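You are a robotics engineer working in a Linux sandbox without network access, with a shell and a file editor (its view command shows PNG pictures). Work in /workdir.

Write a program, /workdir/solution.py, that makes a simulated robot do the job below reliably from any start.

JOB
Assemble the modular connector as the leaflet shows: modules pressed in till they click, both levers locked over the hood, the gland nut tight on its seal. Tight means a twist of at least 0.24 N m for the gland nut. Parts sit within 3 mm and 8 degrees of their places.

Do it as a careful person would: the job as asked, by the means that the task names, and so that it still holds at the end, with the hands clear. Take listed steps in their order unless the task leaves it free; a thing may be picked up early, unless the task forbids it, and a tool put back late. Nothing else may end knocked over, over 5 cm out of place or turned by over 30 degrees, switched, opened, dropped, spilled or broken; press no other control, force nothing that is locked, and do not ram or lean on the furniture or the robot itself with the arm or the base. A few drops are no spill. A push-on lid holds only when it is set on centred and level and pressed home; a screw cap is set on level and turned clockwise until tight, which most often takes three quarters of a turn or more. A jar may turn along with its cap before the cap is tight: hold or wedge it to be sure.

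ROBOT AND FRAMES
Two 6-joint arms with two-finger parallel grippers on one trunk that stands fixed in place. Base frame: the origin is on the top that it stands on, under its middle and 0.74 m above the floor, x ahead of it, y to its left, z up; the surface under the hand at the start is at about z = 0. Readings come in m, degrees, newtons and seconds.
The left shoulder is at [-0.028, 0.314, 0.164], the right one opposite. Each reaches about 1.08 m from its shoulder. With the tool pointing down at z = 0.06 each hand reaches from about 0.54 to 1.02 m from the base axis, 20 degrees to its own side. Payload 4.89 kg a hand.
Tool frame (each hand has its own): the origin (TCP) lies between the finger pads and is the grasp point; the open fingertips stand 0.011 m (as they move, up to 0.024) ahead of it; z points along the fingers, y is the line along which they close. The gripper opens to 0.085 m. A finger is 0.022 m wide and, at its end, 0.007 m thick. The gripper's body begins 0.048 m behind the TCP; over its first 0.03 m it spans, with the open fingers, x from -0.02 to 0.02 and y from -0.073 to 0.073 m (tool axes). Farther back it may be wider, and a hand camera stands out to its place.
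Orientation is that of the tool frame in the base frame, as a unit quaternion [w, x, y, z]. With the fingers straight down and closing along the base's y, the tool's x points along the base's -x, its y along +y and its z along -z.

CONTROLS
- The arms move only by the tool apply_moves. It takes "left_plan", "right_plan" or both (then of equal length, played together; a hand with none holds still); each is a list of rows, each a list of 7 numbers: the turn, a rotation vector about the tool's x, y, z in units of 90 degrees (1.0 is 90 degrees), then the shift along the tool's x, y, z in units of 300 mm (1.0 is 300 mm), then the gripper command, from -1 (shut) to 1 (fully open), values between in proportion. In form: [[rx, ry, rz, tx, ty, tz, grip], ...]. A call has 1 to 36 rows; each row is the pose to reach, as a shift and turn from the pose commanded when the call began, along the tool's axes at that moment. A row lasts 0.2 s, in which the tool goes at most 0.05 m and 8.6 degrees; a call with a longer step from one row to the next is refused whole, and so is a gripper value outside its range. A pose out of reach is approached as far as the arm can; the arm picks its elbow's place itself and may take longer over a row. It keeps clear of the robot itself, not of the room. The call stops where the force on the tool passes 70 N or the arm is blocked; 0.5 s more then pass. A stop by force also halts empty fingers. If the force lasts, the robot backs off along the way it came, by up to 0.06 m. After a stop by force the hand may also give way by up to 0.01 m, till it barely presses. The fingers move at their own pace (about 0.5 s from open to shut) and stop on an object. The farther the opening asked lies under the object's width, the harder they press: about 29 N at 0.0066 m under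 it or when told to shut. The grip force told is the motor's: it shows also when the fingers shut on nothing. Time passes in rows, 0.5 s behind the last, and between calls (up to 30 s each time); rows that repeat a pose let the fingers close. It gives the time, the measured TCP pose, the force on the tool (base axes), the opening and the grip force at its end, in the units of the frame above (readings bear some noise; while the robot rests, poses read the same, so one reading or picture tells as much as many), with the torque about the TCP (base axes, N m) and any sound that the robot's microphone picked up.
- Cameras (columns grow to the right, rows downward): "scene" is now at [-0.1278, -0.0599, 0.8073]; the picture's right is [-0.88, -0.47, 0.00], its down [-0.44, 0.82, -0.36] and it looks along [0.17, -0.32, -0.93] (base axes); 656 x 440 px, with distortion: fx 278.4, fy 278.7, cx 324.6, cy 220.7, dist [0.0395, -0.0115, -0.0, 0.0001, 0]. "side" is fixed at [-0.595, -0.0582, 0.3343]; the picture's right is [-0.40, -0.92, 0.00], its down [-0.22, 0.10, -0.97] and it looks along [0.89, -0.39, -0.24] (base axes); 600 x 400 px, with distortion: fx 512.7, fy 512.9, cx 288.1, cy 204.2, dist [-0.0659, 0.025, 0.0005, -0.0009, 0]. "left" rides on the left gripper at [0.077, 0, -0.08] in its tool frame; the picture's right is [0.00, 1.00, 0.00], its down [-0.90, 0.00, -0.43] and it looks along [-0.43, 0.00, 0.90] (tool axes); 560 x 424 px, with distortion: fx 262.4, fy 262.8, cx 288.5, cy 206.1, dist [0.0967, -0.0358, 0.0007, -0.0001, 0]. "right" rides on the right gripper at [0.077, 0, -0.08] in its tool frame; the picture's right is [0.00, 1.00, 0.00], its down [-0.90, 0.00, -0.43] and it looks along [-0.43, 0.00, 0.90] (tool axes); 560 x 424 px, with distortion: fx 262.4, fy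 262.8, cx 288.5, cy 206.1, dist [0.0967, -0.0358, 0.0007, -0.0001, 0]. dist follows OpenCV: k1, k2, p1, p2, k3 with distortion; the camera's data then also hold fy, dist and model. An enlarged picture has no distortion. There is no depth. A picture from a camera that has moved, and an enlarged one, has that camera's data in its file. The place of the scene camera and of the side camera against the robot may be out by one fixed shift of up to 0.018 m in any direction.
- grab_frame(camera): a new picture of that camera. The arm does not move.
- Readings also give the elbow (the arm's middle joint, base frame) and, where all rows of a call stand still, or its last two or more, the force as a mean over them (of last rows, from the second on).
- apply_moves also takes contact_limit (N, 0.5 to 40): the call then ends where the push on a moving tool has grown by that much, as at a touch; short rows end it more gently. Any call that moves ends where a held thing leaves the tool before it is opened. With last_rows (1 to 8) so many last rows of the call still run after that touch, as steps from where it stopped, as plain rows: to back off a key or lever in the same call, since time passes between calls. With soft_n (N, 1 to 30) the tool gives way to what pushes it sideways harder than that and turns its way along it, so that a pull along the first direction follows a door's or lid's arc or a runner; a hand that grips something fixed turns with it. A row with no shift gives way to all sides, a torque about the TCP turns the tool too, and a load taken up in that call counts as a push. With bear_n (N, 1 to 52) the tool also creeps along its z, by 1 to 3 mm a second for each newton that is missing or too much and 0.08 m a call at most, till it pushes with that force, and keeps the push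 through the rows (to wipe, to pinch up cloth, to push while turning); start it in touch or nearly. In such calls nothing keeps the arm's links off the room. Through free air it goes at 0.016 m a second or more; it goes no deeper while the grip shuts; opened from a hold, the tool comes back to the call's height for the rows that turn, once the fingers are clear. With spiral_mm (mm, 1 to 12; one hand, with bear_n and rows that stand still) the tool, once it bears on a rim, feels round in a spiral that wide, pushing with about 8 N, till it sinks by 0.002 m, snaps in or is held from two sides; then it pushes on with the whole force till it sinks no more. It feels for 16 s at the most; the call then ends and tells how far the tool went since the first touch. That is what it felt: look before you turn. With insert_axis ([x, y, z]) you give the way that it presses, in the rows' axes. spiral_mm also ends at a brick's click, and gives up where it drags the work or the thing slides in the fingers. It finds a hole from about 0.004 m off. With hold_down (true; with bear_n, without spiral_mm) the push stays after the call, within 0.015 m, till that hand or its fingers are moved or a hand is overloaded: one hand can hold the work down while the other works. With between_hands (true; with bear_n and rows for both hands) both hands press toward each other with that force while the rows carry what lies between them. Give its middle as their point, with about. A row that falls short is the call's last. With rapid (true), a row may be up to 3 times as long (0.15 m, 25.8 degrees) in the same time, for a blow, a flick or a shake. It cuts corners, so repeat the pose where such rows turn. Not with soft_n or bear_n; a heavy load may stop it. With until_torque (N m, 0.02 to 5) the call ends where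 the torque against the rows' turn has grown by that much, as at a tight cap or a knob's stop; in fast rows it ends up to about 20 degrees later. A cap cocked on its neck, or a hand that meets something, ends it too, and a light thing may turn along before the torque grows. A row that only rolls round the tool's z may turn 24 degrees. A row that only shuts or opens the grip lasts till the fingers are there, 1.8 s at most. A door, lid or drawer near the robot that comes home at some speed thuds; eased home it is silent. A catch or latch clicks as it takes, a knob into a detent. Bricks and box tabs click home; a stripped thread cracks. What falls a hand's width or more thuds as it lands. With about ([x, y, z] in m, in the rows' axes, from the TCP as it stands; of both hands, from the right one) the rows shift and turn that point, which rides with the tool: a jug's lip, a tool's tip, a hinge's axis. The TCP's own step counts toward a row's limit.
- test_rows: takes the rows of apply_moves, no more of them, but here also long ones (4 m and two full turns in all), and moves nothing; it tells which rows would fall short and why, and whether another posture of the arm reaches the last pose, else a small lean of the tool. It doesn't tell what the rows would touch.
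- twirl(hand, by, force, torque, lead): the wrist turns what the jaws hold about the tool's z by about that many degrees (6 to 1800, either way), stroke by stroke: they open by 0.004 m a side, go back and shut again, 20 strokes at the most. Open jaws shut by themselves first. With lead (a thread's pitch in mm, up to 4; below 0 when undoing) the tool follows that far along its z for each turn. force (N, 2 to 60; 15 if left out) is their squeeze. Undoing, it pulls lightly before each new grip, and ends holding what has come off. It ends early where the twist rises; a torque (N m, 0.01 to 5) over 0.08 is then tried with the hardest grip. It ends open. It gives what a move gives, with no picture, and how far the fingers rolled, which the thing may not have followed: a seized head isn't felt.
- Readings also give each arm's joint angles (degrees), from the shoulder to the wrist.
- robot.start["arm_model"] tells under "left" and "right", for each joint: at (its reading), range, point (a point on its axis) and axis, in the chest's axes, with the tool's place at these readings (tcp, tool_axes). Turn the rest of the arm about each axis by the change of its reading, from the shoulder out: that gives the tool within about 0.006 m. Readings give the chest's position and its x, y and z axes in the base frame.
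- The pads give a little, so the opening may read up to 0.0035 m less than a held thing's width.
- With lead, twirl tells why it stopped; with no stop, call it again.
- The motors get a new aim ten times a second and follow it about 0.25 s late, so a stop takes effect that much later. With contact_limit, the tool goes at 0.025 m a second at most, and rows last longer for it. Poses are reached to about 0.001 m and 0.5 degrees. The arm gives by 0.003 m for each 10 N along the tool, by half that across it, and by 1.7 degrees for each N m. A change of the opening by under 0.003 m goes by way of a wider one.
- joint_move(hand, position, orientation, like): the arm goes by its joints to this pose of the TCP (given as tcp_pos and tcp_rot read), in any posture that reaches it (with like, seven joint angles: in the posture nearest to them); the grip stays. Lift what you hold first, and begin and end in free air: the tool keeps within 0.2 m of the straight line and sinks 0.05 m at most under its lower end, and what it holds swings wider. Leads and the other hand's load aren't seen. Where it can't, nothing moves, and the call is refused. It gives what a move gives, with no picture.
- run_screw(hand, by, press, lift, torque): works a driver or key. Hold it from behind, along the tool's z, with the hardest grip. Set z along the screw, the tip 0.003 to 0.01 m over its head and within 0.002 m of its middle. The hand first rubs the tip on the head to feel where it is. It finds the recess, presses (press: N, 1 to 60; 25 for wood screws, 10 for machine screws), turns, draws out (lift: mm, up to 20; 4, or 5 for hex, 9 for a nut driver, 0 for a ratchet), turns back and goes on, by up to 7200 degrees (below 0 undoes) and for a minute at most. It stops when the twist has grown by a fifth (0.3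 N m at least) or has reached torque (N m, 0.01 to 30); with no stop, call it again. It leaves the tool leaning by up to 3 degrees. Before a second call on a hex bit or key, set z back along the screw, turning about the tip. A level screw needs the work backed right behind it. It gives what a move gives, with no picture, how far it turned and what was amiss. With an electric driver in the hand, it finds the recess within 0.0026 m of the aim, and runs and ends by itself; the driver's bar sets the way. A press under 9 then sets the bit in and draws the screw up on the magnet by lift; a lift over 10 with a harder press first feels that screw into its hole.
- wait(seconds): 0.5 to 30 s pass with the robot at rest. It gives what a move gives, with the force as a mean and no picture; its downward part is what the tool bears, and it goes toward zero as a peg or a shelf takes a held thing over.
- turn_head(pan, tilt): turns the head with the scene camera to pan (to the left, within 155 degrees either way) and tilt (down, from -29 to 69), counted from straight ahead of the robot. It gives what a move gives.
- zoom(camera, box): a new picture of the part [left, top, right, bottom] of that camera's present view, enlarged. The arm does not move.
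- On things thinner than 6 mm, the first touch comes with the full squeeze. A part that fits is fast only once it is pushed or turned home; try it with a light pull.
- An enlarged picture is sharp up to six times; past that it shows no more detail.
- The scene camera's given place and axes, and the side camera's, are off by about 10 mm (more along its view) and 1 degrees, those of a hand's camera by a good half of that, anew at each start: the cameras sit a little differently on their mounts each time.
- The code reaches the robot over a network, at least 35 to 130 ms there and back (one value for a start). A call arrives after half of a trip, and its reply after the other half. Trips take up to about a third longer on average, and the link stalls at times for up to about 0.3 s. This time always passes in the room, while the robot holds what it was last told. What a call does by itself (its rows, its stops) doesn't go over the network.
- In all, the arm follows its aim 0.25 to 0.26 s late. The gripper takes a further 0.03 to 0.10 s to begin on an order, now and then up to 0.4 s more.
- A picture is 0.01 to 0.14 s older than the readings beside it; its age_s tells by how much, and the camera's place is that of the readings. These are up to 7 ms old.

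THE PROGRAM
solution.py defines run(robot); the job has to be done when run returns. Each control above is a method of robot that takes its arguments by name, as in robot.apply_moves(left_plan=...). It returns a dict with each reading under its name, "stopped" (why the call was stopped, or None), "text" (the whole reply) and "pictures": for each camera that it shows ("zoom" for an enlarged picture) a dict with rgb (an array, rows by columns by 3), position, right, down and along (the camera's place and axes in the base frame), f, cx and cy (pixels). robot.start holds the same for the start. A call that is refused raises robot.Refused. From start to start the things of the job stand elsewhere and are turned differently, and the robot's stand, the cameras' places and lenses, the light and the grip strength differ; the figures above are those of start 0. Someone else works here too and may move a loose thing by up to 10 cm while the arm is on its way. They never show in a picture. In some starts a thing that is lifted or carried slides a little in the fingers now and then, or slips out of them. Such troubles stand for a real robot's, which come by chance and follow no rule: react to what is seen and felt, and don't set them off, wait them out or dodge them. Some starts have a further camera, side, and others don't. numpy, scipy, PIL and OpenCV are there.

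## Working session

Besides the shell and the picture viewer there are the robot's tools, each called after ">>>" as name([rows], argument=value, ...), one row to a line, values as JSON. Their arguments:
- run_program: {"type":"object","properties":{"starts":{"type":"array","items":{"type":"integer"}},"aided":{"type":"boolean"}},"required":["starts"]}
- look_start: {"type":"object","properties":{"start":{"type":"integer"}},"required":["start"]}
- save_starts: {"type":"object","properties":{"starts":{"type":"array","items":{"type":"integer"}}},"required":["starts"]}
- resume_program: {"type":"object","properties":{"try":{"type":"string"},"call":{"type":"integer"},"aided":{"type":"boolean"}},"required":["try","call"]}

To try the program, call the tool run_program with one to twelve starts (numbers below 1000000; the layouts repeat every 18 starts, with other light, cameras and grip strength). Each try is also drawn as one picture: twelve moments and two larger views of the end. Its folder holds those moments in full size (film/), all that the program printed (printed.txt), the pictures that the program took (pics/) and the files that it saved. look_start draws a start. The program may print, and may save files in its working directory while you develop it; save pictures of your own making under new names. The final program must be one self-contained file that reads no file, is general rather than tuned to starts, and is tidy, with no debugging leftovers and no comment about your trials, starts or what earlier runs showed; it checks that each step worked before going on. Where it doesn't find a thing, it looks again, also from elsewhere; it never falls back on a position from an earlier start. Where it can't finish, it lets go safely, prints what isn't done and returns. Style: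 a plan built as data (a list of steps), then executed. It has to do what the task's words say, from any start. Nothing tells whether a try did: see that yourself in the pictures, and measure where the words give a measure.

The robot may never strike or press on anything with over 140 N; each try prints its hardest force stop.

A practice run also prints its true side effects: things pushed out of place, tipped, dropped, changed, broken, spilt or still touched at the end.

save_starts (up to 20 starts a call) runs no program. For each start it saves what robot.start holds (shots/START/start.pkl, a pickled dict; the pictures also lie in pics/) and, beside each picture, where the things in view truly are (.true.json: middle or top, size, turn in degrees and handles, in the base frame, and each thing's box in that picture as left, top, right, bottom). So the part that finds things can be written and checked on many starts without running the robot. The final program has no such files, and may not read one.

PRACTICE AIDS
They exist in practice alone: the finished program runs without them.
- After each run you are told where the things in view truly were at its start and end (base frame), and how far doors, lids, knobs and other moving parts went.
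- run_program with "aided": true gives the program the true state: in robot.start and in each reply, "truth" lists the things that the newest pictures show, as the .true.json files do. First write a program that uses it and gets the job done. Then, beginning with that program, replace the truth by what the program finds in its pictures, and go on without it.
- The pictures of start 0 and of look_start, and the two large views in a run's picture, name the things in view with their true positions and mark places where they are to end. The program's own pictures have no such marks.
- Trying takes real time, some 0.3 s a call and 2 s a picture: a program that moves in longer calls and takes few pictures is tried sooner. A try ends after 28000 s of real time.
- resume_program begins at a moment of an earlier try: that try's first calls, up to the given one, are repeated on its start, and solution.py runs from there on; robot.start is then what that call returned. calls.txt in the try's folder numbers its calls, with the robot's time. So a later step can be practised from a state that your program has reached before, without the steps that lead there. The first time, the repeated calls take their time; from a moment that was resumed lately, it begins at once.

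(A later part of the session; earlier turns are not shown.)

```bash
cd /workdir; cat src/00_head.py src/10_space.py src/20_things.py src/30_arm.py
```

```text
"""Assemble the modular connector: four modules, hood, two levers, gland seal, gland nut.

Lengths are in metres unless a table says mm, angles in degrees, poses are 4x4 matrices.
"""
import itertools
from dataclasses import dataclass, field, replace
from functools import cache, cached_property

import cv2
import numpy as np
from scipy.spatial import ConvexHull
from scipy.spatial.transform import Rotation

MM = 0.001
X, Y, Z = np.eye(3)


class Setback(Exception):
    """A step did not work out; it may be tried again."""


# ---------------------------------------------------------------- poses

def shift(x=0.0, y=0.0, z=0.0):
    offset = np.stack(np.broadcast_arrays(x, y, z), -1)
    pose = np.tile(np.eye(4), offset.shape[:-1] + (1, 1))
    pose[..., :3, 3] = offset
    return pose


def turn(axis, degrees=1.0):
    vector = np.radians(np.asarray(degrees, float)[..., None] * axis)
    pose = np.tile(np.eye(4), vector.shape[:-1] + (1, 1))
    pose[..., :3, :3] = Rotation.from_rotvec(vector.reshape(-1, 3)).as_matrix().reshape(vector.shape + (3,))
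    return pose


def nudge(step):
    """The pose of a small step: three shifts in mm and a rotation vector in degrees."""
    step = np.asarray(step, float)
    pose = turn(step[..., 3:])
    pose[..., :3, 3] = step[..., :3] * MM
    return pose


def inv(pose):
    return np.linalg.inv(pose)


def carry(pose, points):
    """Points of a frame, expressed in the frame that its pose is given in."""
    return points @ np.swapaxes(pose[..., :3, :3], -1, -2) + pose[..., None, :3, 3]


def norm(vectors):
    return np.linalg.norm(vectors, axis=-1)


def unit(vectors):
    return vectors / np.maximum(norm(vectors), 1e-12)[..., None]


def rotvec(pose):
    return np.degrees(Rotation.from_matrix(pose[..., :3, :3]).as_rotvec())


def gap(a, b):
    """Distance and angle between two poses."""
    step = inv(a) @ b
    return norm(step[..., :3, 3]), norm(rotvec(step))


def blend(a, b, share):
    """Poses on the straight way from a to b."""
    step = inv(a) @ b
    return a @ nudge(np.multiply.outer(share, np.r_[step[:3, 3] / MM, rotvec(step)]))


def tilt_of(pose):
    return np.degrees(np.arccos(np.clip(pose[..., 2, 2], -1, 1)))


def yaw_of(pose):
    return np.degrees(np.arctan2(pose[..., 1, 0], pose[..., 0, 0]))


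DOWN = turn(Y, 180)


# ---------------------------------------------------------------- solids and the robot's shape

AMPLE = 0.05
BEVELS = unit(np.array([d for d in itertools.product((-1, 0, 1), repeat=3) if any(d)]))


@dataclass
class Solid:
    """A convex body: its corners, and planes around it as outward normal and offset."""
    corners: np.ndarray
    planes: np.ndarray

    def at(self, pose, pad=0.0):
        """The solid at a pose, grown sideways by the pad."""
        planes = self.planes @ inv(pose)
        planes[:, 3] -= pad * norm(planes[:, :2])
        return Solid(carry(pose, self.corners), planes)

    def distance(self, points):
        return (self.planes[:, :3] @ points.T + self.planes[:, 3:]).max(0)

    def hides(self, points, eye):
        """Whether the solid stands between each point and the eye."""
        over = points @ self.planes[:, :3].T + self.planes[:, 3] + 0.3 * MM
        rate = (eye - points) @ self.planes[:, :3].T + 1e-12
        cross = -over / rate
        return np.where(rate < 0, cross, 0).max(-1).clip(0) < np.where(rate > 0, cross, 1).min(-1).clip(None, 1)


def solid(*outlines):
    corners = np.vstack(outlines)
    normals = np.unique(np.vstack([ConvexHull(corners).equations[:, :3], BEVELS]).round(5), axis=0)
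    return Solid(corners, np.c_[normals, -(corners @ normals.T).max(0)])


def slab(x0, x1, y0, y1, *heights):
    """The corners of a rectangle at each height, given in mm."""
    return np.array([(x, y, z) for z in heights for x, y in ((x0, y0), (x1, y0), (x1, y1), (x0, y1))]) * MM


def ring(radius, *heights, sides=24):
    """The corners of a regular polygon at each height, given in mm."""
    angles = (np.arange(sides) + 0.5) * 2 * np.pi / sides
    return np.array([(radius * np.cos(a), radius * np.sin(a), z) for z in heights for a in angles]) * MM


def beads(start, end, radius, count):
    """Spheres in a row, given in mm: one line of x, y, z, radius for each."""
    return np.c_[np.linspace(start, end, count), np.full(count, radius)] * MM


def clearance(solids, centres, radii=0.0):
    """The least distance from a set of spheres to any of the solids, up to AMPLE."""
    points = centres.reshape(-1, 3)
    x, y, z = points.T.copy()
    sizes = np.broadcast_to(radii, centres.shape[:-1]).ravel()
    distances = sizes + AMPLE
    for body in solids:
        low, high = body.corners.min(0), body.corners.max(0)
        outside = np.max([low[0] - x, x - high[0], low[1] - y, y - high[1], low[2] - z, z - high[2]], 0)
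        near = np.flatnonzero(outside < distances + 0.01)
        distances[near] = np.minimum(distances[near], body.distance(points[near]))
    return (distances - sizes).reshape(centres.shape[:-1]).min(-1)


def joined(groups):
    """Several groups of spheres, each as centres and radii, as one."""
    return np.concatenate([c for c, _ in groups], -2), np.concatenate([r for _, r in groups])


def spacing(centres, radii, other_centres, other_radii):
    """The least distance between two sets of spheres."""
    def lifted(points, order):
        columns = [(points ** 2).sum(-1, keepdims=True), np.ones_like(points[..., :1])][::order]
        return np.concatenate([points * (1 if order > 0 else -2), *columns], -1, dtype=np.float32)

    distances = np.sqrt(abs(lifted(centres, 1) @ np.swapaxes(lifted(other_centres, -1), -1, -2)))
    distances -= np.add.outer(radii, other_radii, dtype=np.float32)
    return distances.min((-1, -2))


MAST = [solid(ring(48, 0, 85)),
        solid(slab(-112, 79, -27, 27, 80, 116)),
        solid(ring(19, 100), ring(27, 250) - 0.031 * X, ring(27, 850) - 0.153 * X),
        solid(ring(100, 780, 950) - 0.15 * X)]

UPPER_ARM, FOREARM, WRIST_OFFSET, WRIST_LINK, TOOL_LENGTH = 0.425, 0.392, 0.134, 0.1, 0.242
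LINK_SPHERES = [
    np.vstack([beads([0, 0, -150], [0, 0, -120], 76, 2), beads([0, 0, -80], [0, 0, 20], 64, 4),
               beads([0, 45, 0], [0, 160, 0], 63, 4)]),
    np.vstack([beads([0, 138, 50], [0, 138, 375], 60, 2), beads([0, 138, 100], [0, 138, 325], 48, 6),
               beads([0, 160, 425], [0, 10, 425], 63, 5)]),
    np.vstack([beads([0, 7, 55], [0, 7, 55], 50, 1), beads([0, 7, 105], [0, 7, 350], 42, 7)]),
    np.vstack([beads([0, -150, 0], [0, 20, 0], 44, 6), beads([-22, 0, 0], [60, 0, 0], 44, 3)]),
    np.vstack([beads([0, 0, -262], [0, 0, -112], 43, 6), beads([0, 0, -100], [0, 0, -100], 40, 1),
               beads([80, -12, -90], [80, 12, -90], 22, 2), beads([55, 0, -108], [55, 0, -108], 12, 1),
               beads([-45, 0, -108], [-45, 0, -82], 20, 2)]),
]


def fingertip(width):
    """How far the fingertips stand ahead of the TCP at an opening."""
    return np.sqrt(0.0572 ** 2 - (width / 2 - 0.006) ** 2) - 0.0332


def finger_spheres(width):
    """Both fingers with their linkage, in the tool's frame."""
    finger = np.vstack(
        [beads([-10, y, -1], [10, y, -1], 1, 3) for y in (1, 6.5)]
        + [beads([-7, 4, z], [7, 4, z], 4.5, 2) for z in (-10, -19)]
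        + [beads([-7, y, z], [7, y, z], 8, 2) for y, z in ((7, -29), (14, -39), (24, -50))]
        + [beads([-12, 7, -47], [12, 7, -47], 8, 2)])
    finger += [0, width / 2, fingertip(width), 0]
    knuckles = beads([-12, 20, -70], [12, 20, -70], 10, 2), beads([0, 56, -74], [0, 56, -74], 16, 1)
    finger = np.vstack([finger, *knuckles])
    return np.vstack([finger, finger * [1, -1, 1, 1]])


class Chain:
    """Kinematics of one arm, elbow up.

    A stance is the swing of the shoulder, the reach and the height of the wrist, and the
    pitch, roll and spin of the tool. A straight line between stances is a smooth move.
    """

    def __init__(self, model, chest):
        self.base = np.add(chest, model["point"][0])
        self.side = np.sign(model["axis"][0][2])
        self.mirror = np.diag([1, self.side, 1, 1])
        self.root = shift(*self.base) @ self.mirror

    def stance(self, pose):
        wrist = inv(self.root) @ pose @ self.mirror @ shift(z=-TOOL_LENGTH)
        x, y, height = np.moveaxis(wrist[..., :3, 3], -1, 0)
        reach = np.sqrt(np.maximum(x ** 2 + y ** 2 - WRIST_OFFSET ** 2, 0))
        swing = (np.degrees(np.arctan2(y, x) - np.arctan2(WRIST_OFFSET, reach)) + 180) % 360 - 180
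        wrist = turn(Z, -swing) @ wrist
        pitch = np.degrees(np.arctan2(-wrist[..., 0, 2], -wrist[..., 2, 2]))
        roll = np.degrees(np.arcsin(np.clip(wrist[..., 1, 2], -1, 1)))
        spin = yaw_of(DOWN @ turn(X, -roll) @ turn(Y, -pitch) @ wrist)
        return np.stack([swing, reach, height, pitch, roll, spin], -1)

    @staticmethod
    def bends(stance):
        """The angles of the shoulder and the elbow."""
        pitch = np.radians(stance[..., 3])
        out, up = stance[..., 1] - WRIST_LINK * np.cos(pitch), stance[..., 2] + WRIST_LINK * np.sin(pitch)
        cosine = (out ** 2 + up ** 2 - UPPER_ARM ** 2 - FOREARM ** 2) / (2 * UPPER_ARM * FOREARM)
        elbow = np.arccos(np.clip(cosine, -1, 1))
        shoulder = np.arctan2(out, up) - np.arctan2(FOREARM * np.sin(elbow), UPPER_ARM + FOREARM * np.cos(elbow))
        return np.degrees(shoulder), np.degrees(elbow)

    def within_range(self, stance):
        """Inside the joints' limits and away from singular postures."""
        swing, reach, _, pitch, roll, spin = np.moveaxis(stance, -1, 0)
        shoulder, elbow = self.bends(stance)
        return ((abs(swing) < 166) & (reach > 0.1) & (abs(shoulder) < 88) & (elbow > 18) & (elbow < 158)
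                & (abs(pitch) < 95) & (abs(roll) < 66) & (abs(spin) < 171))

    def frames(self, stance):
        """Poses of the shoulder, upper arm, forearm, wrist and tool."""
        swing, _, _, pitch, roll, spin = np.moveaxis(stance, -1, 0)
        lift, elbow = self.bends(stance)
        shoulder = self.root @ turn(Z, swing)
        upper = shoulder @ turn(Y, lift)
        fore = upper @ shift(z=UPPER_ARM) @ turn(Y, elbow)
        wrist = fore @ shift(0, WRIST_OFFSET, FOREARM) @ turn(Y, pitch - lift - elbow)
        tool = wrist @ shift(x=WRIST_LINK) @ turn(X, roll) @ DOWN @ turn(Z, spin) @ shift(z=TOOL_LENGTH)
        return shoulder, upper, fore, wrist, tool @ self.mirror

    def pose(self, stance):
        return self.frames(stance)[-1]

    def links(self, stance):
        """Centres and radii of the spheres of each link."""
        return [(carry(frame, spheres[:, :3]), spheres[:, 3])
                for frame, spheres in zip(self.frames(stance), LINK_SPHERES)]


# ---------------------------------------------------------------- the things of the job

@dataclass
class Grip:
    """Two opposite faces to pinch: the turns that bring y across them, their distance and height."""
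    yaw: float
    width: float
    height: float
    depth: float = 0.0
    roll: float = 0.0

    @property
    def frame(self):
        return shift(z=self.height) @ turn(Z, self.yaw) @ turn(X, self.roll)

    def hold(self, lean=0.0, depth=None):
        """The tool's pose in the part's frame, with the fingertips that deep past the pinch point."""
        depth = self.depth if depth is None else depth
        return self.frame @ turn(Y, lean) @ DOWN @ shift(z=depth - fingertip(self.width))


class Edges:
    """Points along the edges of convex solids and flat marks, each with the two faces that meet there."""

    def __init__(self, solids, marks, interval, bevel=0.0, most=1000):
        lines = []
        for corners in solids:
            hull = ConvexHull(corners)
            for face, (triangle, neighbours) in enumerate(zip(hull.simplices, hull.neighbors)):
                lines += [(*corners[np.delete(triangle, k)], *hull.equations[[face, other], :3])
                          for k, other in enumerate(neighbours)
                          if other > face and hull.equations[face, :3] @ hull.equations[other, :3] < 0.999]
        for mark in marks:
            normal = unit(np.cross(mark[1] - mark[0], mark[2] - mark[1]))
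            lines += [(a, b, normal, normal) for a, b in zip(mark, np.roll(mark, -1, 0))]
        samples = []
        for a, b, left, right in lines:
            count = max(1, round(norm(b - a) / interval))
            samples += [(a + (b - a) * (k + 0.7) / (count + 0.4), unit(b - a), left, right) for k in range(count)]
        points, self.along, self.left, self.right = np.swapaxes(samples[::len(samples) // most + 1], 0, 1)
        cosine = (self.left * self.right).sum(1)
        self.marked, self.sharp = cosine > 0.9999, cosine < 0.7
        self.bevel = np.where(self.marked, 0, bevel)[:, None]
        self.points = points - self.bevel * (self.left + self.right) / (1 + cosine[:, None]).clip(0.5)

    def seen_from(self, eye):
        """The points, the way outward from each, and which are on the outline or on a crease in sight."""
        sight = eye - self.points
        left, right = (sight * self.left).sum(-1) > 0, (sight * self.right).sum(-1) > 0
        outward, middle = unit(np.cross(sight, self.along)), unit(self.left + self.right)
        outward *= np.sign((outward * middle).sum(-1, keepdims=True))
        points = self.points + self.bevel * np.where((left != right)[..., None], outward, middle)
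        return points, outward, left != right, left & right & (self.sharp | self.marked)


@dataclass(eq=False)
class Shape:
    """A thing as it stands upright, with the origin under its middle."""
    solids: list
    marks: list = field(default_factory=list)     # flat outlines that show on it
    clutter: list = field(default_factory=list)   # room taken by details that are not modelled
    twins: np.ndarray = field(default_factory=lambda: shift()[None])   # turns that leave it the same
    rests: tuple = (shift(),)                     # the ways in which it can lie or be let go
    grips: tuple = ()                             # the first one serves to fit it
    core: np.ndarray = None                       # points that show its colour; all through it if not given
    mirrors: np.ndarray = None                    # their normals, if it mirrors the table where it does not face up
    label: np.ndarray = ()                        # points on its yellow label
    bevel: float = 0.0

    def __post_init__(self):
        self.corners = np.vstack([body.corners for body in self.solids + self.clutter])
        self.centre = (self.corners.min(0) + self.corners.max(0)) / 2
        self.radius = norm(self.corners - self.centre).max()
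        self.step = float(np.clip(self.radius / 12, 0.003, 0.024))
        outlines = [body.corners for body in self.solids]
        self.edges = Edges(outlines, self.marks, self.radius / 14, self.bevel)
        self.rough_edges = Edges(outlines, self.marks, self.radius / 4, self.bevel, most=100)
        self.hull_edges = Edges([np.vstack(outlines)], [], self.radius / 3)
< truncated lines 347-417 >
...e
    aside: float = 0.0          # how far off its middle it is held, to spare its neighbour
    pose: np.ndarray = None
    doubt: float = 0.0          # how far the pose may be out
    fitted: np.ndarray = None   # its pose in the housing's frame, once it is in
    whereabouts: np.ndarray = None

    @property
    def centre(self):
        return carry(self.pose, self.shape.centre[None])[0]

    @property
    def close_up(self):
        """The thing as it looks from near by, where a module shows its contacts."""
        return replace(self, shape=CLOSE_UPS.get(self.name, self.shape))

    def solids(self):
        return [body.at(self.pose, self.doubt) for body in self.shape.solids + self.shape.clutter]


def things_of_the_job():
    """The slots a to d run from the labelled end of the housing, as the leaflet shows."""
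    slots = {"grey": -0.027, "orange": -0.009, "green": 0.009, "blue": 0.027}
    modules = [Thing(colour + " module", MODULE, colour, shift(x, 0, 0.024)[None], 0.023, 0.019, aside=0.004)
               for colour, x in slots.items()]
    all_round = turn(Z, np.arange(0, 360, 30))
    things = [Thing("leaflet", LEAFLET, "grey"), Thing("housing", HOUSING, "grey"), Thing("board", BOARD, "grey"),
              Thing("hood", HOOD, "grey", shift(z=0.040)[None], 0.026, 0.0055), *modules[::-1],
              Thing("seal", SEAL, "red", shift(z=0.101) @ all_round, 0.013, 0.009),
              Thing("nut", NUT, "grey", shift(z=0.107) @ all_round, 0.015, 0.0055)]
    return {thing.name: thing for thing in things}


# ---------------------------------------------------------------- moving an arm

OPEN = 0.085
CRUISE = 0.085      # on its way, nothing of the hand or its load comes lower than this
LEEWAY = 0.012      # spare room kept on the way
GIVE = np.array([0.2, 0.2, 0.5]) * MM     # how far the arm yields to each newton
PARKED = np.array([-160, 0.40, 0.42, 0, 0, 0])
EFFORT = np.array([0.008, 1, 1, 0.005, 0.005, 0.003])     # weighs the parts of a stance against each other


def way_in(goal):
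    """Poses from a hover down to the goal: half along the tool at first, straight down at last."""
    slant = Z - goal[..., :3, 2]
    slant = slant / np.maximum(slant[..., 2:], 0.5)
    rise = np.multiply.outer(np.clip(CRUISE + 0.05 - goal[..., 2, 3], 0.05, CRUISE), [1, 0.7, 0.4, 0.2, 0])
    offset = (rise - rise[..., 3:4]).clip(0)[..., None] * slant[..., None, :]
    return shift(offset[..., 0], offset[..., 1], rise) @ goal[..., None, :, :]


def eased(rows):
    """Shares of a move that takes so many rows at full speed, starting and ending gently."""
    steps = np.array([0.3, 0.65] * int(rows > 2) + [1] * int(np.ceil(rows) - 1) + [0.65, 0.3, 0.08, 0.01])
    return np.cumsum(steps) / steps.sum()


class Arm:
    def __init__(self, cell, name):
        self.cell, self.name = cell, name
        self.chain = Chain(cell.readings["arm_model"][name], cell.readings["chest position"])
        self.camera = Camera(name, cell.readings["pictures"][name])
        self.aim, self.aim_variance = self.pose, 4.0
        self.opening = min(self.width, OPEN)
        self.load, self.hold = None, None     # the part in the fingers, and the tool's pose in its frame
        self.hover = None                     # where the last journey ended
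        self.trail = []                       # the stances by which it came from its parking place
        self.snags = []                       # poses at which it was held up

    def reading(self, what):
        return self.cell.readings[f"{self.name}_{what}"]

    @property
    def pose(self):
        w, x, y, z = self.reading("tcp_rot")
        pose = shift(*self.reading("tcp_pos"))
        pose[:3, :3] = Rotation.from_quat([x, y, z, w]).as_matrix()
        return pose

    @property
    def stance(self):
        return self.chain.stance(self.pose)

    @property
    def width(self):
        return self.reading("grip_width")

    @property
    def force(self):
        return np.array(self.reading("contact_force"))

    @property
    def other(self):
        return next(arm for arm in self.cell.arms if arm is not self)

    # -- free space

    def room(self, stances, width, ignore=(), travelling=False):
        """The spare room around the arm in each stance; below zero the stance is ruled out."""
        stances = np.asarray(stances, float)
        valid = self.chain.within_range(stances)
        spare = np.full(valid.shape, -1.0)
        if not valid.any():
            return spare
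        hand = finger_spheres(width)
        if travelling and self.load:
            corners = carry(inv(self.hold), self.load.shape.corners[:16])
            hand = np.vstack([hand, np.c_[corners, np.full(len(corners), 0.002)]])
        links = self.chain.links(stances[valid]) + [(carry(self.chain.pose(stances[valid]), hand[:, :3]), hand[:, 3])]
        centres, radii = joined(links)
        moving = len(LINK_SPHERES[0])
        other = joined(self.other.chain.links(self.other.stance if travelling else PARKED))
        lowest = (centres[..., 2] - radii * np.where(radii > 0.01, 1.2, 1))[..., moving:].min(-1)
        margins = [clearance(MAST, centres[:, moving:], radii[moving:]) - 0.007,
                   clearance(self.cell.solids(ignore), centres[:, 6:], radii[6:] + (radii[6:] * 0.2).clip(0, 0.004)),
                   spacing(centres, radii, *other) - 0.014,
                   spacing(*joined(links[3:]), *joined(links[:2])) - (0.022 if travelling else 0.014),
                   spacing(links[4][0][:, 4:], links[4][1][4:], *links[2]) - 0.014,
                   np.where(lowest > 0.001, 1, -1)]
        if travelling:
            margins.append(np.maximum(lowest - CRUISE + 0.02, 0.05 * (lowest - 0.02)))
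            margins += [0.15 * norm((stances[valid] - self.chain.stance(snag)) * EFFORT) for snag in self.snags]
        if travelling and self.load:     # a part is carried over the table, well inside its edge
            margins.append(np.maximum(-0.09 * self.cell.table.distance(centres[:, -1]), 0.003))
        spare[valid] = np.min(margins, 0)
        return spare

    def can_swing(self, stances):
        """Whether the shoulder, which sweeps low over the table, can come round to each stance."""
        swings, shoulder, now = np.arange(-168, 169, 3), LINK_SPHERES[0][6:], self.stance[0]
        centres = carry(self.chain.root @ turn(Z, swings), shoulder[:, :3])
        blocked = swings[clearance(self.cell.solids(), centres, shoulder[:, 3]) < 0.006]
        low, high = blocked[blocked < now - 6].max(initial=-180), blocked[blocked > now + 6].min(initial=180)
        return (low < stances[..., 0]) & (stances[..., 0] < high)

    def room_for(self, goals, width, ignore=()):
        """The spare room on the way in to each goal."""
        stances = self.chain.stance(goals)
        spare = np.where(self.can_swing(stances), self.room(stances, width, ignore), -1)
        hopeful = spare > 0
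        if hopeful.any():
            spare[hopeful] = self.room_along(way_in(goals[hopeful]), width, ignore)
        return spare

    def room_along(self, poses, width, ignore=()):
        stances = self.chain.stance(poses)
        smooth = abs(np.diff(stances, axis=-2)).max((-1, -2)) < 45
        return np.where(smooth, self.room(stances, width, ignore).min(-1), -1)

    def effort(self, goals):
        """The cost of going to each goal; it is high where the arm was held up before."""
        snags = sum((distance < 0.12) & (angle < 12) for distance, angle in (gap(snag, goals) for snag in self.snags))
        return 0.2 * norm((self.chain.stance(goals) - self.stance) * EFFORT) + 1.5 * snags

    def route(self, goal):
        """Stances that lead through free space to a goal stance, with as much leeway as can be had; or None."""
        ways = (self.route_with(leeway, goal) for leeway in (LEEWAY, 0.005, 0.002) if self.can_swing(goal))
        return next((way for way in ways if way is not None), None)

    def route_with(self, leeway, goal):
        ends = np.array([self.stance, goal])
        slack = self.room(ends, self.width, travelling=True).clip(None, leeway) - 0.002
        places = self.chain.pose(ends)[:, :3, 3]

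        def passable(a, b):
            stances = np.linspace(a, b, int(self.rows_between(a, b) * 3) + 2)
            away = norm(self.chain.pose(stances)[:, None, :3, 3] - places)
            wanted = (np.where(away < 0.03, slack, slack.clip(-0.02)) + 0.08 * away).min(-1).clip(None, leeway)
            return (self.room(stances, self.width, travelling=True) >= wanted).all()

        if passable(*ends):
            return ends
        trees = [[ends[0]]], [[ends[1]]]
        for stance in self.stopovers(ends, leeway):
            reached = []
            for tree in trees:
                nearest = sorted(tree, key=lambda branch: norm((branch[-1] - stance) * EFFORT))[:2]
                branch = next((branch for branch in nearest if passable(branch[-1], stance)), None)
                if branch:
                    tree.append(branch + [stance])
                    reached.append(branch)
            if len(reached) == 2:
                way, rest = [ends[0]], reached[0][1:] + [stance] + reached[1][::-1]
                while rest:
                    far = next(k for k in reversed(range(len(rest))) if k == 0 or passable(way[-1], rest[k]))
                    way, rest = way + [rest[far]], rest[far + 1:]
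                return np.array(way)
        return None

    def stopovers(self, ends, leeway):
        """Free stances to try between two others: above them, ever farther afield, and back the way it came."""
        dice, count = np.random.default_rng(0), 200
        above = [np.minimum(ends * [1, 1, 1, lean, lean, 1] + [0, 0, lift, 0, 0, 0], [180, reach, 0.5, 90, 90, 180])
                 for lift, lean, reach in ((0.05, 1, 0.8), (0.05, 0, 0.4), (0.25, 0, 0.65))]
        shares = dice.uniform(-0.5, 1.5, (count, 1)).clip(0, 1)
        scatter = dice.normal(0, [25, 0.2, 0.2, 20, 20, 60], (count, 6)) * np.linspace(0.3, 1, count)[:, None]
        scatter[:, 2] = abs(scatter[:, 2])
        stances = np.vstack([*above, ends[0] + shares * (ends[1] - ends[0]) + scatter])
        return [*stances[self.room(stances, self.width, travelling=True) > leeway][:70], *self.trail[::-1]]

    def rows_between(self, a, b):
        poses = self.chain.pose(np.linspace(a, b, 21))
        distance, angle = gap(poses[:-1], poses[1:])
        return 20 * max(distance.max() / 0.045, angle.max() / 8.2)

    def can_travel(self, goal):
        self.other.park()
        return self.route(self.chain.stance(goal)) is not None

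    # -- moves

    def play(self, poses, **options):
        """Go through the poses, one a row. Returns why the move was stopped, if it was."""
        poses = np.asarray(poses)
        while len(poses):
            while np.greater(gap(self.aim, poses[0]), (0.048, 8.4)).any():
                poses = np.concatenate([blend(self.aim, poses[0], [0.5]), poses])
            count = min([36, len(poses), *np.flatnonzero(gap(self.aim, poses)[1] > 165)])
            steps, last = inv(self.aim) @ poses[:count], poses[count - 1]
            rows = np.c_[rotvec(steps) / 90, steps[:, :3, 3] / 0.3, np.full(count, 2 * self.opening / OPEN - 1)]
            stopped = self.cell.call("apply_moves", **{self.name + "_plan": rows.tolist()}, **options)["stopped"]
            distance, angle = np.minimum(gap(last, self.pose), np.multiply(gap(last, self.aim), 0.9))
            strayed = distance > 0.012 or angle > 4
            self.track(last, restart=bool(stopped) or strayed or "bear_n" in options)
            self.check_grip()
            if stopped and "left the tool" in stopped:     # also said of what shut fingers merely touched
                count = max(1, gap(self.aim, poses[:count])[0].argmin())
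            elif stopped and options:
                return stopped
            elif stopped or strayed and "bear_n" not in options:
                self.snags.append(last)
                raise self.held_up(stopped or "it fell short")
            poses = poses[count:]
        return None

    def held_up(self, reason):
        self.snags.append(self.pose)
        return Setback(f"the {self.name} arm was held up: {reason}")

    def track(self, goal, restart):
        """Rows count from the commanded pose, which is not reported; it is filtered from the readings."""
        moved = gap(self.aim, goal)[0]
        if restart:
            self.aim, self.aim_variance = shift(*-self.force * GIVE) @ self.pose, 4.0
        elif norm(self.force) < 4 and moved > 0.003:
            variance = self.aim_variance + (3 * moved) ** 2
            gain = variance / (variance + 0.25)
            self.aim, self.aim_variance = blend(goal, self.pose, gain), variance * (1 - gain)
        else:
            self.aim = goal

    def check_grip(self):
        if self.load and self.width < min(grip.width for grip in self.load.shape.grips) - 0.008:
            lost, self.load = self.load, None
            lost.whereabouts = self.pose[:3, 3]
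            raise Setback(f"the {lost.name} slipped out of the fingers")

    def glide(self, *goals, pace=0.03, **options):
        """Go in straight lines through the goals."""
        poses = []
        for a, b in zip((self.aim, *goals), goals):
            distance, angle = gap(a, b)
            poses += list(blend(a, b, eased(max(distance / pace, angle / 8))))
        return self.play(poses, **options)

    def trim(self, goal):
        """Take up the last millimetre by which the hand has missed a goal."""
        miss = (goal - self.pose)[:3, 3]
        if norm(miss[:2]) > 0.3 * MM:
            self.play([shift(*miss[:2].clip(-0.002, 0.002)) @ self.aim] * 2)

    def travel(self, goal):
        stances = self.route(self.chain.stance(goal))
        if stances is None:
            raise Setback(f"the {self.name} arm has no free way")
        self.hover, self.trail = None, self.trail + list(stances[:-1].copy())
        stances[0] = self.chain.stance(self.aim)
        self.play(self.chain.pose(np.vstack([a + np.outer(eased(self.rows_between(a, b)), b - a)
                                             for a, b in zip(stances, stances[1:])])))
        self.hover = goal

    def set_opening(self, opening):
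        if abs(opening - self.opening) > 0.001:
            self.opening = opening
            self.play([self.aim] * 2)

    def bear(self, force, rows, **options):
        return self.play([self.aim] * rows, bear_n=force, **options)

    def release(self, margin=0.012):
        self.load = None
        self.set_opening(min(self.width + margin, OPEN))

    def rise(self):
        if self.hover is not None and (climb := (self.hover - self.aim)[:3, 3])[2] > 0.005:
            self.glide(shift(z=min(climb[2], 0.02)) @ self.aim, shift(*climb) @ self.aim)

    def park(self):
        if norm((self.stance - PARKED) * EFFORT) > 0.02:
            self.travel(self.chain.pose(PARKED))
        self.trail = []
```

```bash
cd /workdir; sed -n 78,152p src/20_things.py; cat src/50_looking.py; cat runs/025_start103/log.txt | cut -c1-200 | tail -40
```

```text
        self.edges = Edges(outlines, self.marks, self.radius / 14, self.bevel)
        self.rough_edges = Edges(outlines, self.marks, self.radius / 4, self.bevel, most=100)
        self.hull_edges = Edges([np.vstack(outlines)], [], self.radius / 3)
        if self.core is None:
            shares = np.random.default_rng(0).dirichlet(np.full(len(outlines[0]), 1.5 / len(outlines[0])), 30)
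            self.core = 0.9 * shares @ outlines[0] + 0.1 * outlines[0].mean(0)

    def laid(self, pose):
        """The pose moved up or down so that the thing touches the table."""
        return shift(z=-carry(pose, self.corners)[..., 2].min(-1)) @ pose


HALF_TURNS = turn(Z, [0, 180])
TUMBLES = shift(), turn(Y, 90), turn(X, 90), turn(Y, 180)

HOUSING = Shape(
    solids=[solid(slab(-94.5, 94.5, -59.4, 59.4, 0, 9.2))],
    marks=[slab(-72.5, -27.5, -52.5, -37.5, 10.2), slab(-46.9, 46.9, -21.4, 21.4, 39.6)],
    clutter=[solid(slab(-77, 77, -29, 29, 10, 30)), solid(slab(-42, 42, -17.5, 17.5, 10, 47))]
    + [solid(slab(25, 72, 25, 29, 30), slab(48, 60, 25, 29, 54)).at(shift(y=y) @ half)
       for half, y in zip(HALF_TURNS[[0, 0, 1, 1]], (0, -0.054, 0, 0.054))],
    label=slab(-66, -34, -48, -42, 10))
PAGE = shift(0, -0.0965, 0.001) @ turn(X, 60.5)
LEAFLET = Shape(
    solids=[solid(slab(-210, 210, 0, 304, -1, 0)).at(PAGE), solid(slab(-210, 210, -94, 96.5, 0, 2))],
    marks=[carry(PAGE, slab(82, 192, 11, 81, 0))],
    clutter=[solid(slab(-209, 209, -93, 96, 2), slab(-209, 209, 52, 54, 260))],
    core=carry(PAGE, np.array([(x, y, 0) for x in range(-190, 191, 38) for y in (20, 70, 120)]) * MM))
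BOARD = Shape(
    solids=[solid(slab(-88, 88, -34, 34, 0, 8))],
    clutter=[solid(slab(-80, 80, -14, 14, 8, 18))],
    twins=HALF_TURNS)
MODULE = Shape(
    solids=[solid(slab(-7.3, 7.3, -15, 15, 0, 42))],
    twins=HALF_TURNS, rests=TUMBLES[:3], bevel=0.001,
    grips=(Grip(0, 0.030, 0.027, -0.002), Grip(90, 0.0146, 0.027, -0.002), Grip(0, 0.042, 0.021, roll=90)))
END_FOR_END = shift(z=0.042) @ DOWN
CONTACTS = {"grey": (3, [0], [-9, 0, 9]), "orange": (1.15, [-3, 3], range(-10, 11, 4)),      # radius, xs, ys in mm
            "green": (4.4, [0], [-7, 7]), "blue": (2.1, [0], [-9, 0, 9])}
CLOSE_UPS = {colour + " module": replace(MODULE, marks=[ring(radius, 42.2, sides=12) + (x * MM, y * MM, 0)
                                                        for x in xs for y in ys])
             for colour, (radius, xs, ys) in CONTACTS.items()}
HOOD = Shape(
    solids=[solid(slab(-47.4, 47.4, -21.5, 21.5, 0, 34.5), slab(-33.6, 33.6, -19.5, 19.5, 56)),
            solid(ring(17, 56, 60.5, sides=6)), solid(ring(12.4, 60.5, 74.1))],
    marks=[ring(9.2, 74.1)],
    clutter=[solid(slab(x - 3, x + 3, -27.5, 27.5, 7, 13)) for x in (-29, 29)],
    twins=HALF_TURNS, rests=(shift(), turn(X, 101), turn(Y, 25), turn(Y, 139)),
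    grips=(Grip(0, 0.043, 0.030, 0.008), Grip(90, 0.0246, 0.067, 0.005)))
SEAL = Shape(
    solids=[solid(ring(8, 0, 21))],
    marks=[ring(4.9, 21), ring(4.9, 0)[::-1]],
    twins=np.concatenate([end @ turn(Z, np.arange(0, 360, 15)) for end in (shift(), shift(z=0.021) @ DOWN)]),
    rests=TUMBLES[:2],
    grips=(Grip(0, 0.016, 0.014, 0.002), Grip(0, 0.021, 0.0105, roll=90)))
SIXTHS = turn(Z, np.arange(0, 360, 60))
NUT_FACES = [(shift(z=0.0226), 11), (DOWN, 12), *[(flat, 5) for flat in SIXTHS @ shift(0.015, 0, 0.007) @ turn(Y, 90)]]
NUT = Shape(
    solids=[solid(ring(17.3, 0, 14, sides=6)), solid(ring(14.6, 14, 22.6))],
    marks=[ring(6.4, 22.6), ring(12.5, 0)[::-1]],
    core=np.vstack([carry(face, ring(radius, 0, sides=12)) for face, radius in NUT_FACES]),
    mirrors=np.repeat([face[:3, 2] for face, _ in NUT_FACES], 12, 0),
    twins=SIXTHS, rests=(shift(), turn(Y, 90), turn(Y, 180)),
    grips=(Grip(90, 0.030, 0.009, 0.005), Grip(0, 0.034, 0.008, 0.004), Grip(0, 0.0226, 0.0113, roll=90)))


@dataclass(eq=False)
class Thing:
    name: str
    shape: Shape
    colour: str
    seats: np.ndarray = None    # its possible poses in the housing's frame
    rim: float = 0.0            # how high over its seat it begins to go in
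    slack: float = 0.0          # how high over its seat it may stand when it is in but not pushed home
    aside: float = 0.0          # how far off its middle it is held, to spare its neighbour


# ---------------------------------------------------------------- looking for things

POLE = solid(ring(19, 100), ring(19, 700) - 0.122 * X)     # the mast as far up as the head's camera sees it


def robot_outlines(cell):
    """The robot as convex sets of points."""
    outlines = [body.corners for body in MAST[:2] + [POLE]]
    for arm in cell.arms:
        outlines.append(np.vstack([ring(77, 0), ring(62, 230)]) + arm.chain.base * [1, 1, 0])
        for centres, radii in arm.chain.links(arm.stance):
            outlines += [centre + 1.2 * radius * BEVELS for centre, radius in zip(centres, radii)]
        for side in arm.pose @ HALF_TURNS @ shift(0, arm.width / 2, fingertip(arm.width)):
            outlines += [carry(side, slab(-11, 11, 0, 7.5, 0, -37.5)),
                         carry(side, np.vstack([slab(-11, 11, 7, 14, -20), slab(-19, 19, 2, 31, -42, -65)]))]
    return outlines


def mask_for(cell, view, thing):
    """Keep the robot and the other things out of what the view is asked about this thing."""
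    margin = 0.0012 if view.camera.calibrated and view.camera is not cell.camera else 0.003
    others = [(other, body.corners) for other in cell.things.values() if other is not thing and other.pose is not None
              for body in other.solids()]
    view.cover[:], view.taken[:] = 9, 0
    if thing.colour == "grey" and thing.shape.grips:     # the floor is grey too
        view.paint(view.taken, [cell.table.corners * (X + Y)], 0, 1)
        view.taken ^= 1
    tall = [points for _, points in others if np.ptp(points[:, 2]) > 0.012]
    view.paint(view.cover, view.robot_outlines + tall, margin)
    view.paint(view.cover, [carry(arm.pose @ inv(arm.hold), arm.load.shape.corners)
                            for arm in cell.arms if arm.load not in (None, thing)], 0.003)
    alike = [points for other, points in others if other.colour == thing.colour]
    view.paint(view.taken, alike + [foot.corners for foot in cell.feet if thing.colour == "grey"], margin, 1)
    return view


def hand_view(cell, arm, middle, radius):
    """A picture from the hand's camera, enlarged to hold a ball of that radius."""
    point = carry(inv(arm.pose @ HAND_MOUNT @ nudge(arm.camera.error)), middle[None])[0]
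    zoom = np.clip(arm.camera.size[1] / 2 / (arm.camera.f * radius / point[2]), 1, 5)
    picture = cell.robot.zoom(camera=arm.name, box=arm.camera.box(point, zoom))["pictures"]["zoom"]
    return View(arm.camera, picture, arm.pose @ HAND_MOUNT, robot_outlines(cell))


def scene_view(cell):
    """The whole bench from the head's camera, pieced together from enlarged pictures."""
    cell.call("turn_head", pan=0, tilt=69)
    camera, zoom = cell.camera, 2.6
    low, high = camera.centre - camera.f * np.array([0.92, 0.52]), camera.centre + camera.f * np.array([0.92, 0.7])
    low, high = np.maximum(low, 0), np.minimum(high, camera.size)
    tile = camera.size * ((high - low) / camera.size).max() * 0.52
    f, centre, size = camera.f * zoom, (camera.centre - low - 5) * zoom, ((high - low - 10) * zoom).astype(int)
    total, weight = 0, 1e-6
    for corner in itertools.product(*zip(low, high - tile)):
        picture = cell.robot.zoom(camera="scene", box=np.r_[corner, corner + tile].round(1).tolist())["pictures"]["zoom"]
        scale = f / picture["f"]
        warp = np.c_[scale * np.eye(2), centre - 0.5 - scale * np.array([picture["cx"] - 0.5, picture["cy"] - 0.5])]
        fade = np.outer(*(np.bartlett(n + 2)[1:-1] for n in picture["rgb"].shape[:2]))
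        total = total + cv2.warpAffine(picture["rgb"] * fade[..., None], warp, tuple(size))
        weight = weight + cv2.warpAffine(fade, warp, tuple(size))[..., None]
    pose = shift(*picture["position"]) @ turn(rotvec(np.c_[picture["right"], picture["down"], picture["along"]]))
    return View(camera, dict(rgb=total / weight, f=f, cx=centre[0], cy=centre[1]), pose, robot_outlines(cell))


def viewpoints(cell, arm, middle, radius, ignore=(), earlier=(), slant=25, side=0 * X, off_centre=0.0):
    """Tool poses with a clear sight of a place, the best first: unlike the earlier views, or from a given side."""
    nearest = 0.17 + 0.6 * radius
    yaws, leans, backs = (grid.ravel() for grid in np.meshgrid(np.arange(0, 360, 20), [3, 25, 45], [0, 0.07, 0.18]))
    eyes = shift(*middle) @ turn(Z, yaws) @ turn(X, 180 - leans) @ shift(off_centre, 0, -nearest - backs)
    tools = eyes @ inv(HAND_MOUNT)
    stances = arm.chain.stance(tools)
    usable = arm.can_swing(stances) & (arm.room(stances, OPEN, travelling=True) > LEEWAY)
    eyes, tools, stances = eyes[usable], tools[usable], stances[usable]
    if not len(tools):
        return tools
    shares = np.linspace(0.1, 0.9, 12)
    cone = middle + shares[:, None] * (eyes[:, None, :3, 3] - middle), min(radius, 0.03) * (1 - shares)
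    sight = np.min([clearance(cell.solids(ignore) + MAST, *cone), spacing(*cone, *joined(arm.chain.links(stances)[:4])),
                    spacing(*cone, *joined(arm.other.chain.links(arm.other.stance)))], 0)
    costs = arm.effort(tools) + abs(leans[usable] - slant) / 20 + 3 * backs[usable] + 150 * (0.003 - sight).clip(0)
    costs += 6 * eyes[:, :3, 2] @ side
    for view in earlier:
        costs += 1.5 * ramp(gap(view.pose, eyes)[1], 100, 0) + ramp(eyes[:, :3, 2] @ view.pose[:3, 2], 0.8, 1)
    return tools[np.argsort(costs)]


def look_at(cell, arm, middle, radius, **wishes):
    """Take a picture of a place; None if the arm can't get there."""
    arm.other.park()
    for tool in viewpoints(cell, arm, middle, radius, **wishes)[:6]:
        if arm.can_travel(tool):
            arm.opening = OPEN
            arm.travel(tool)
            return hand_view(cell, arm, middle, radius)
    return None
  inspect 42 seal [1.0] at [184.6 87.3 10.5] tilt 0 yaw -4
```

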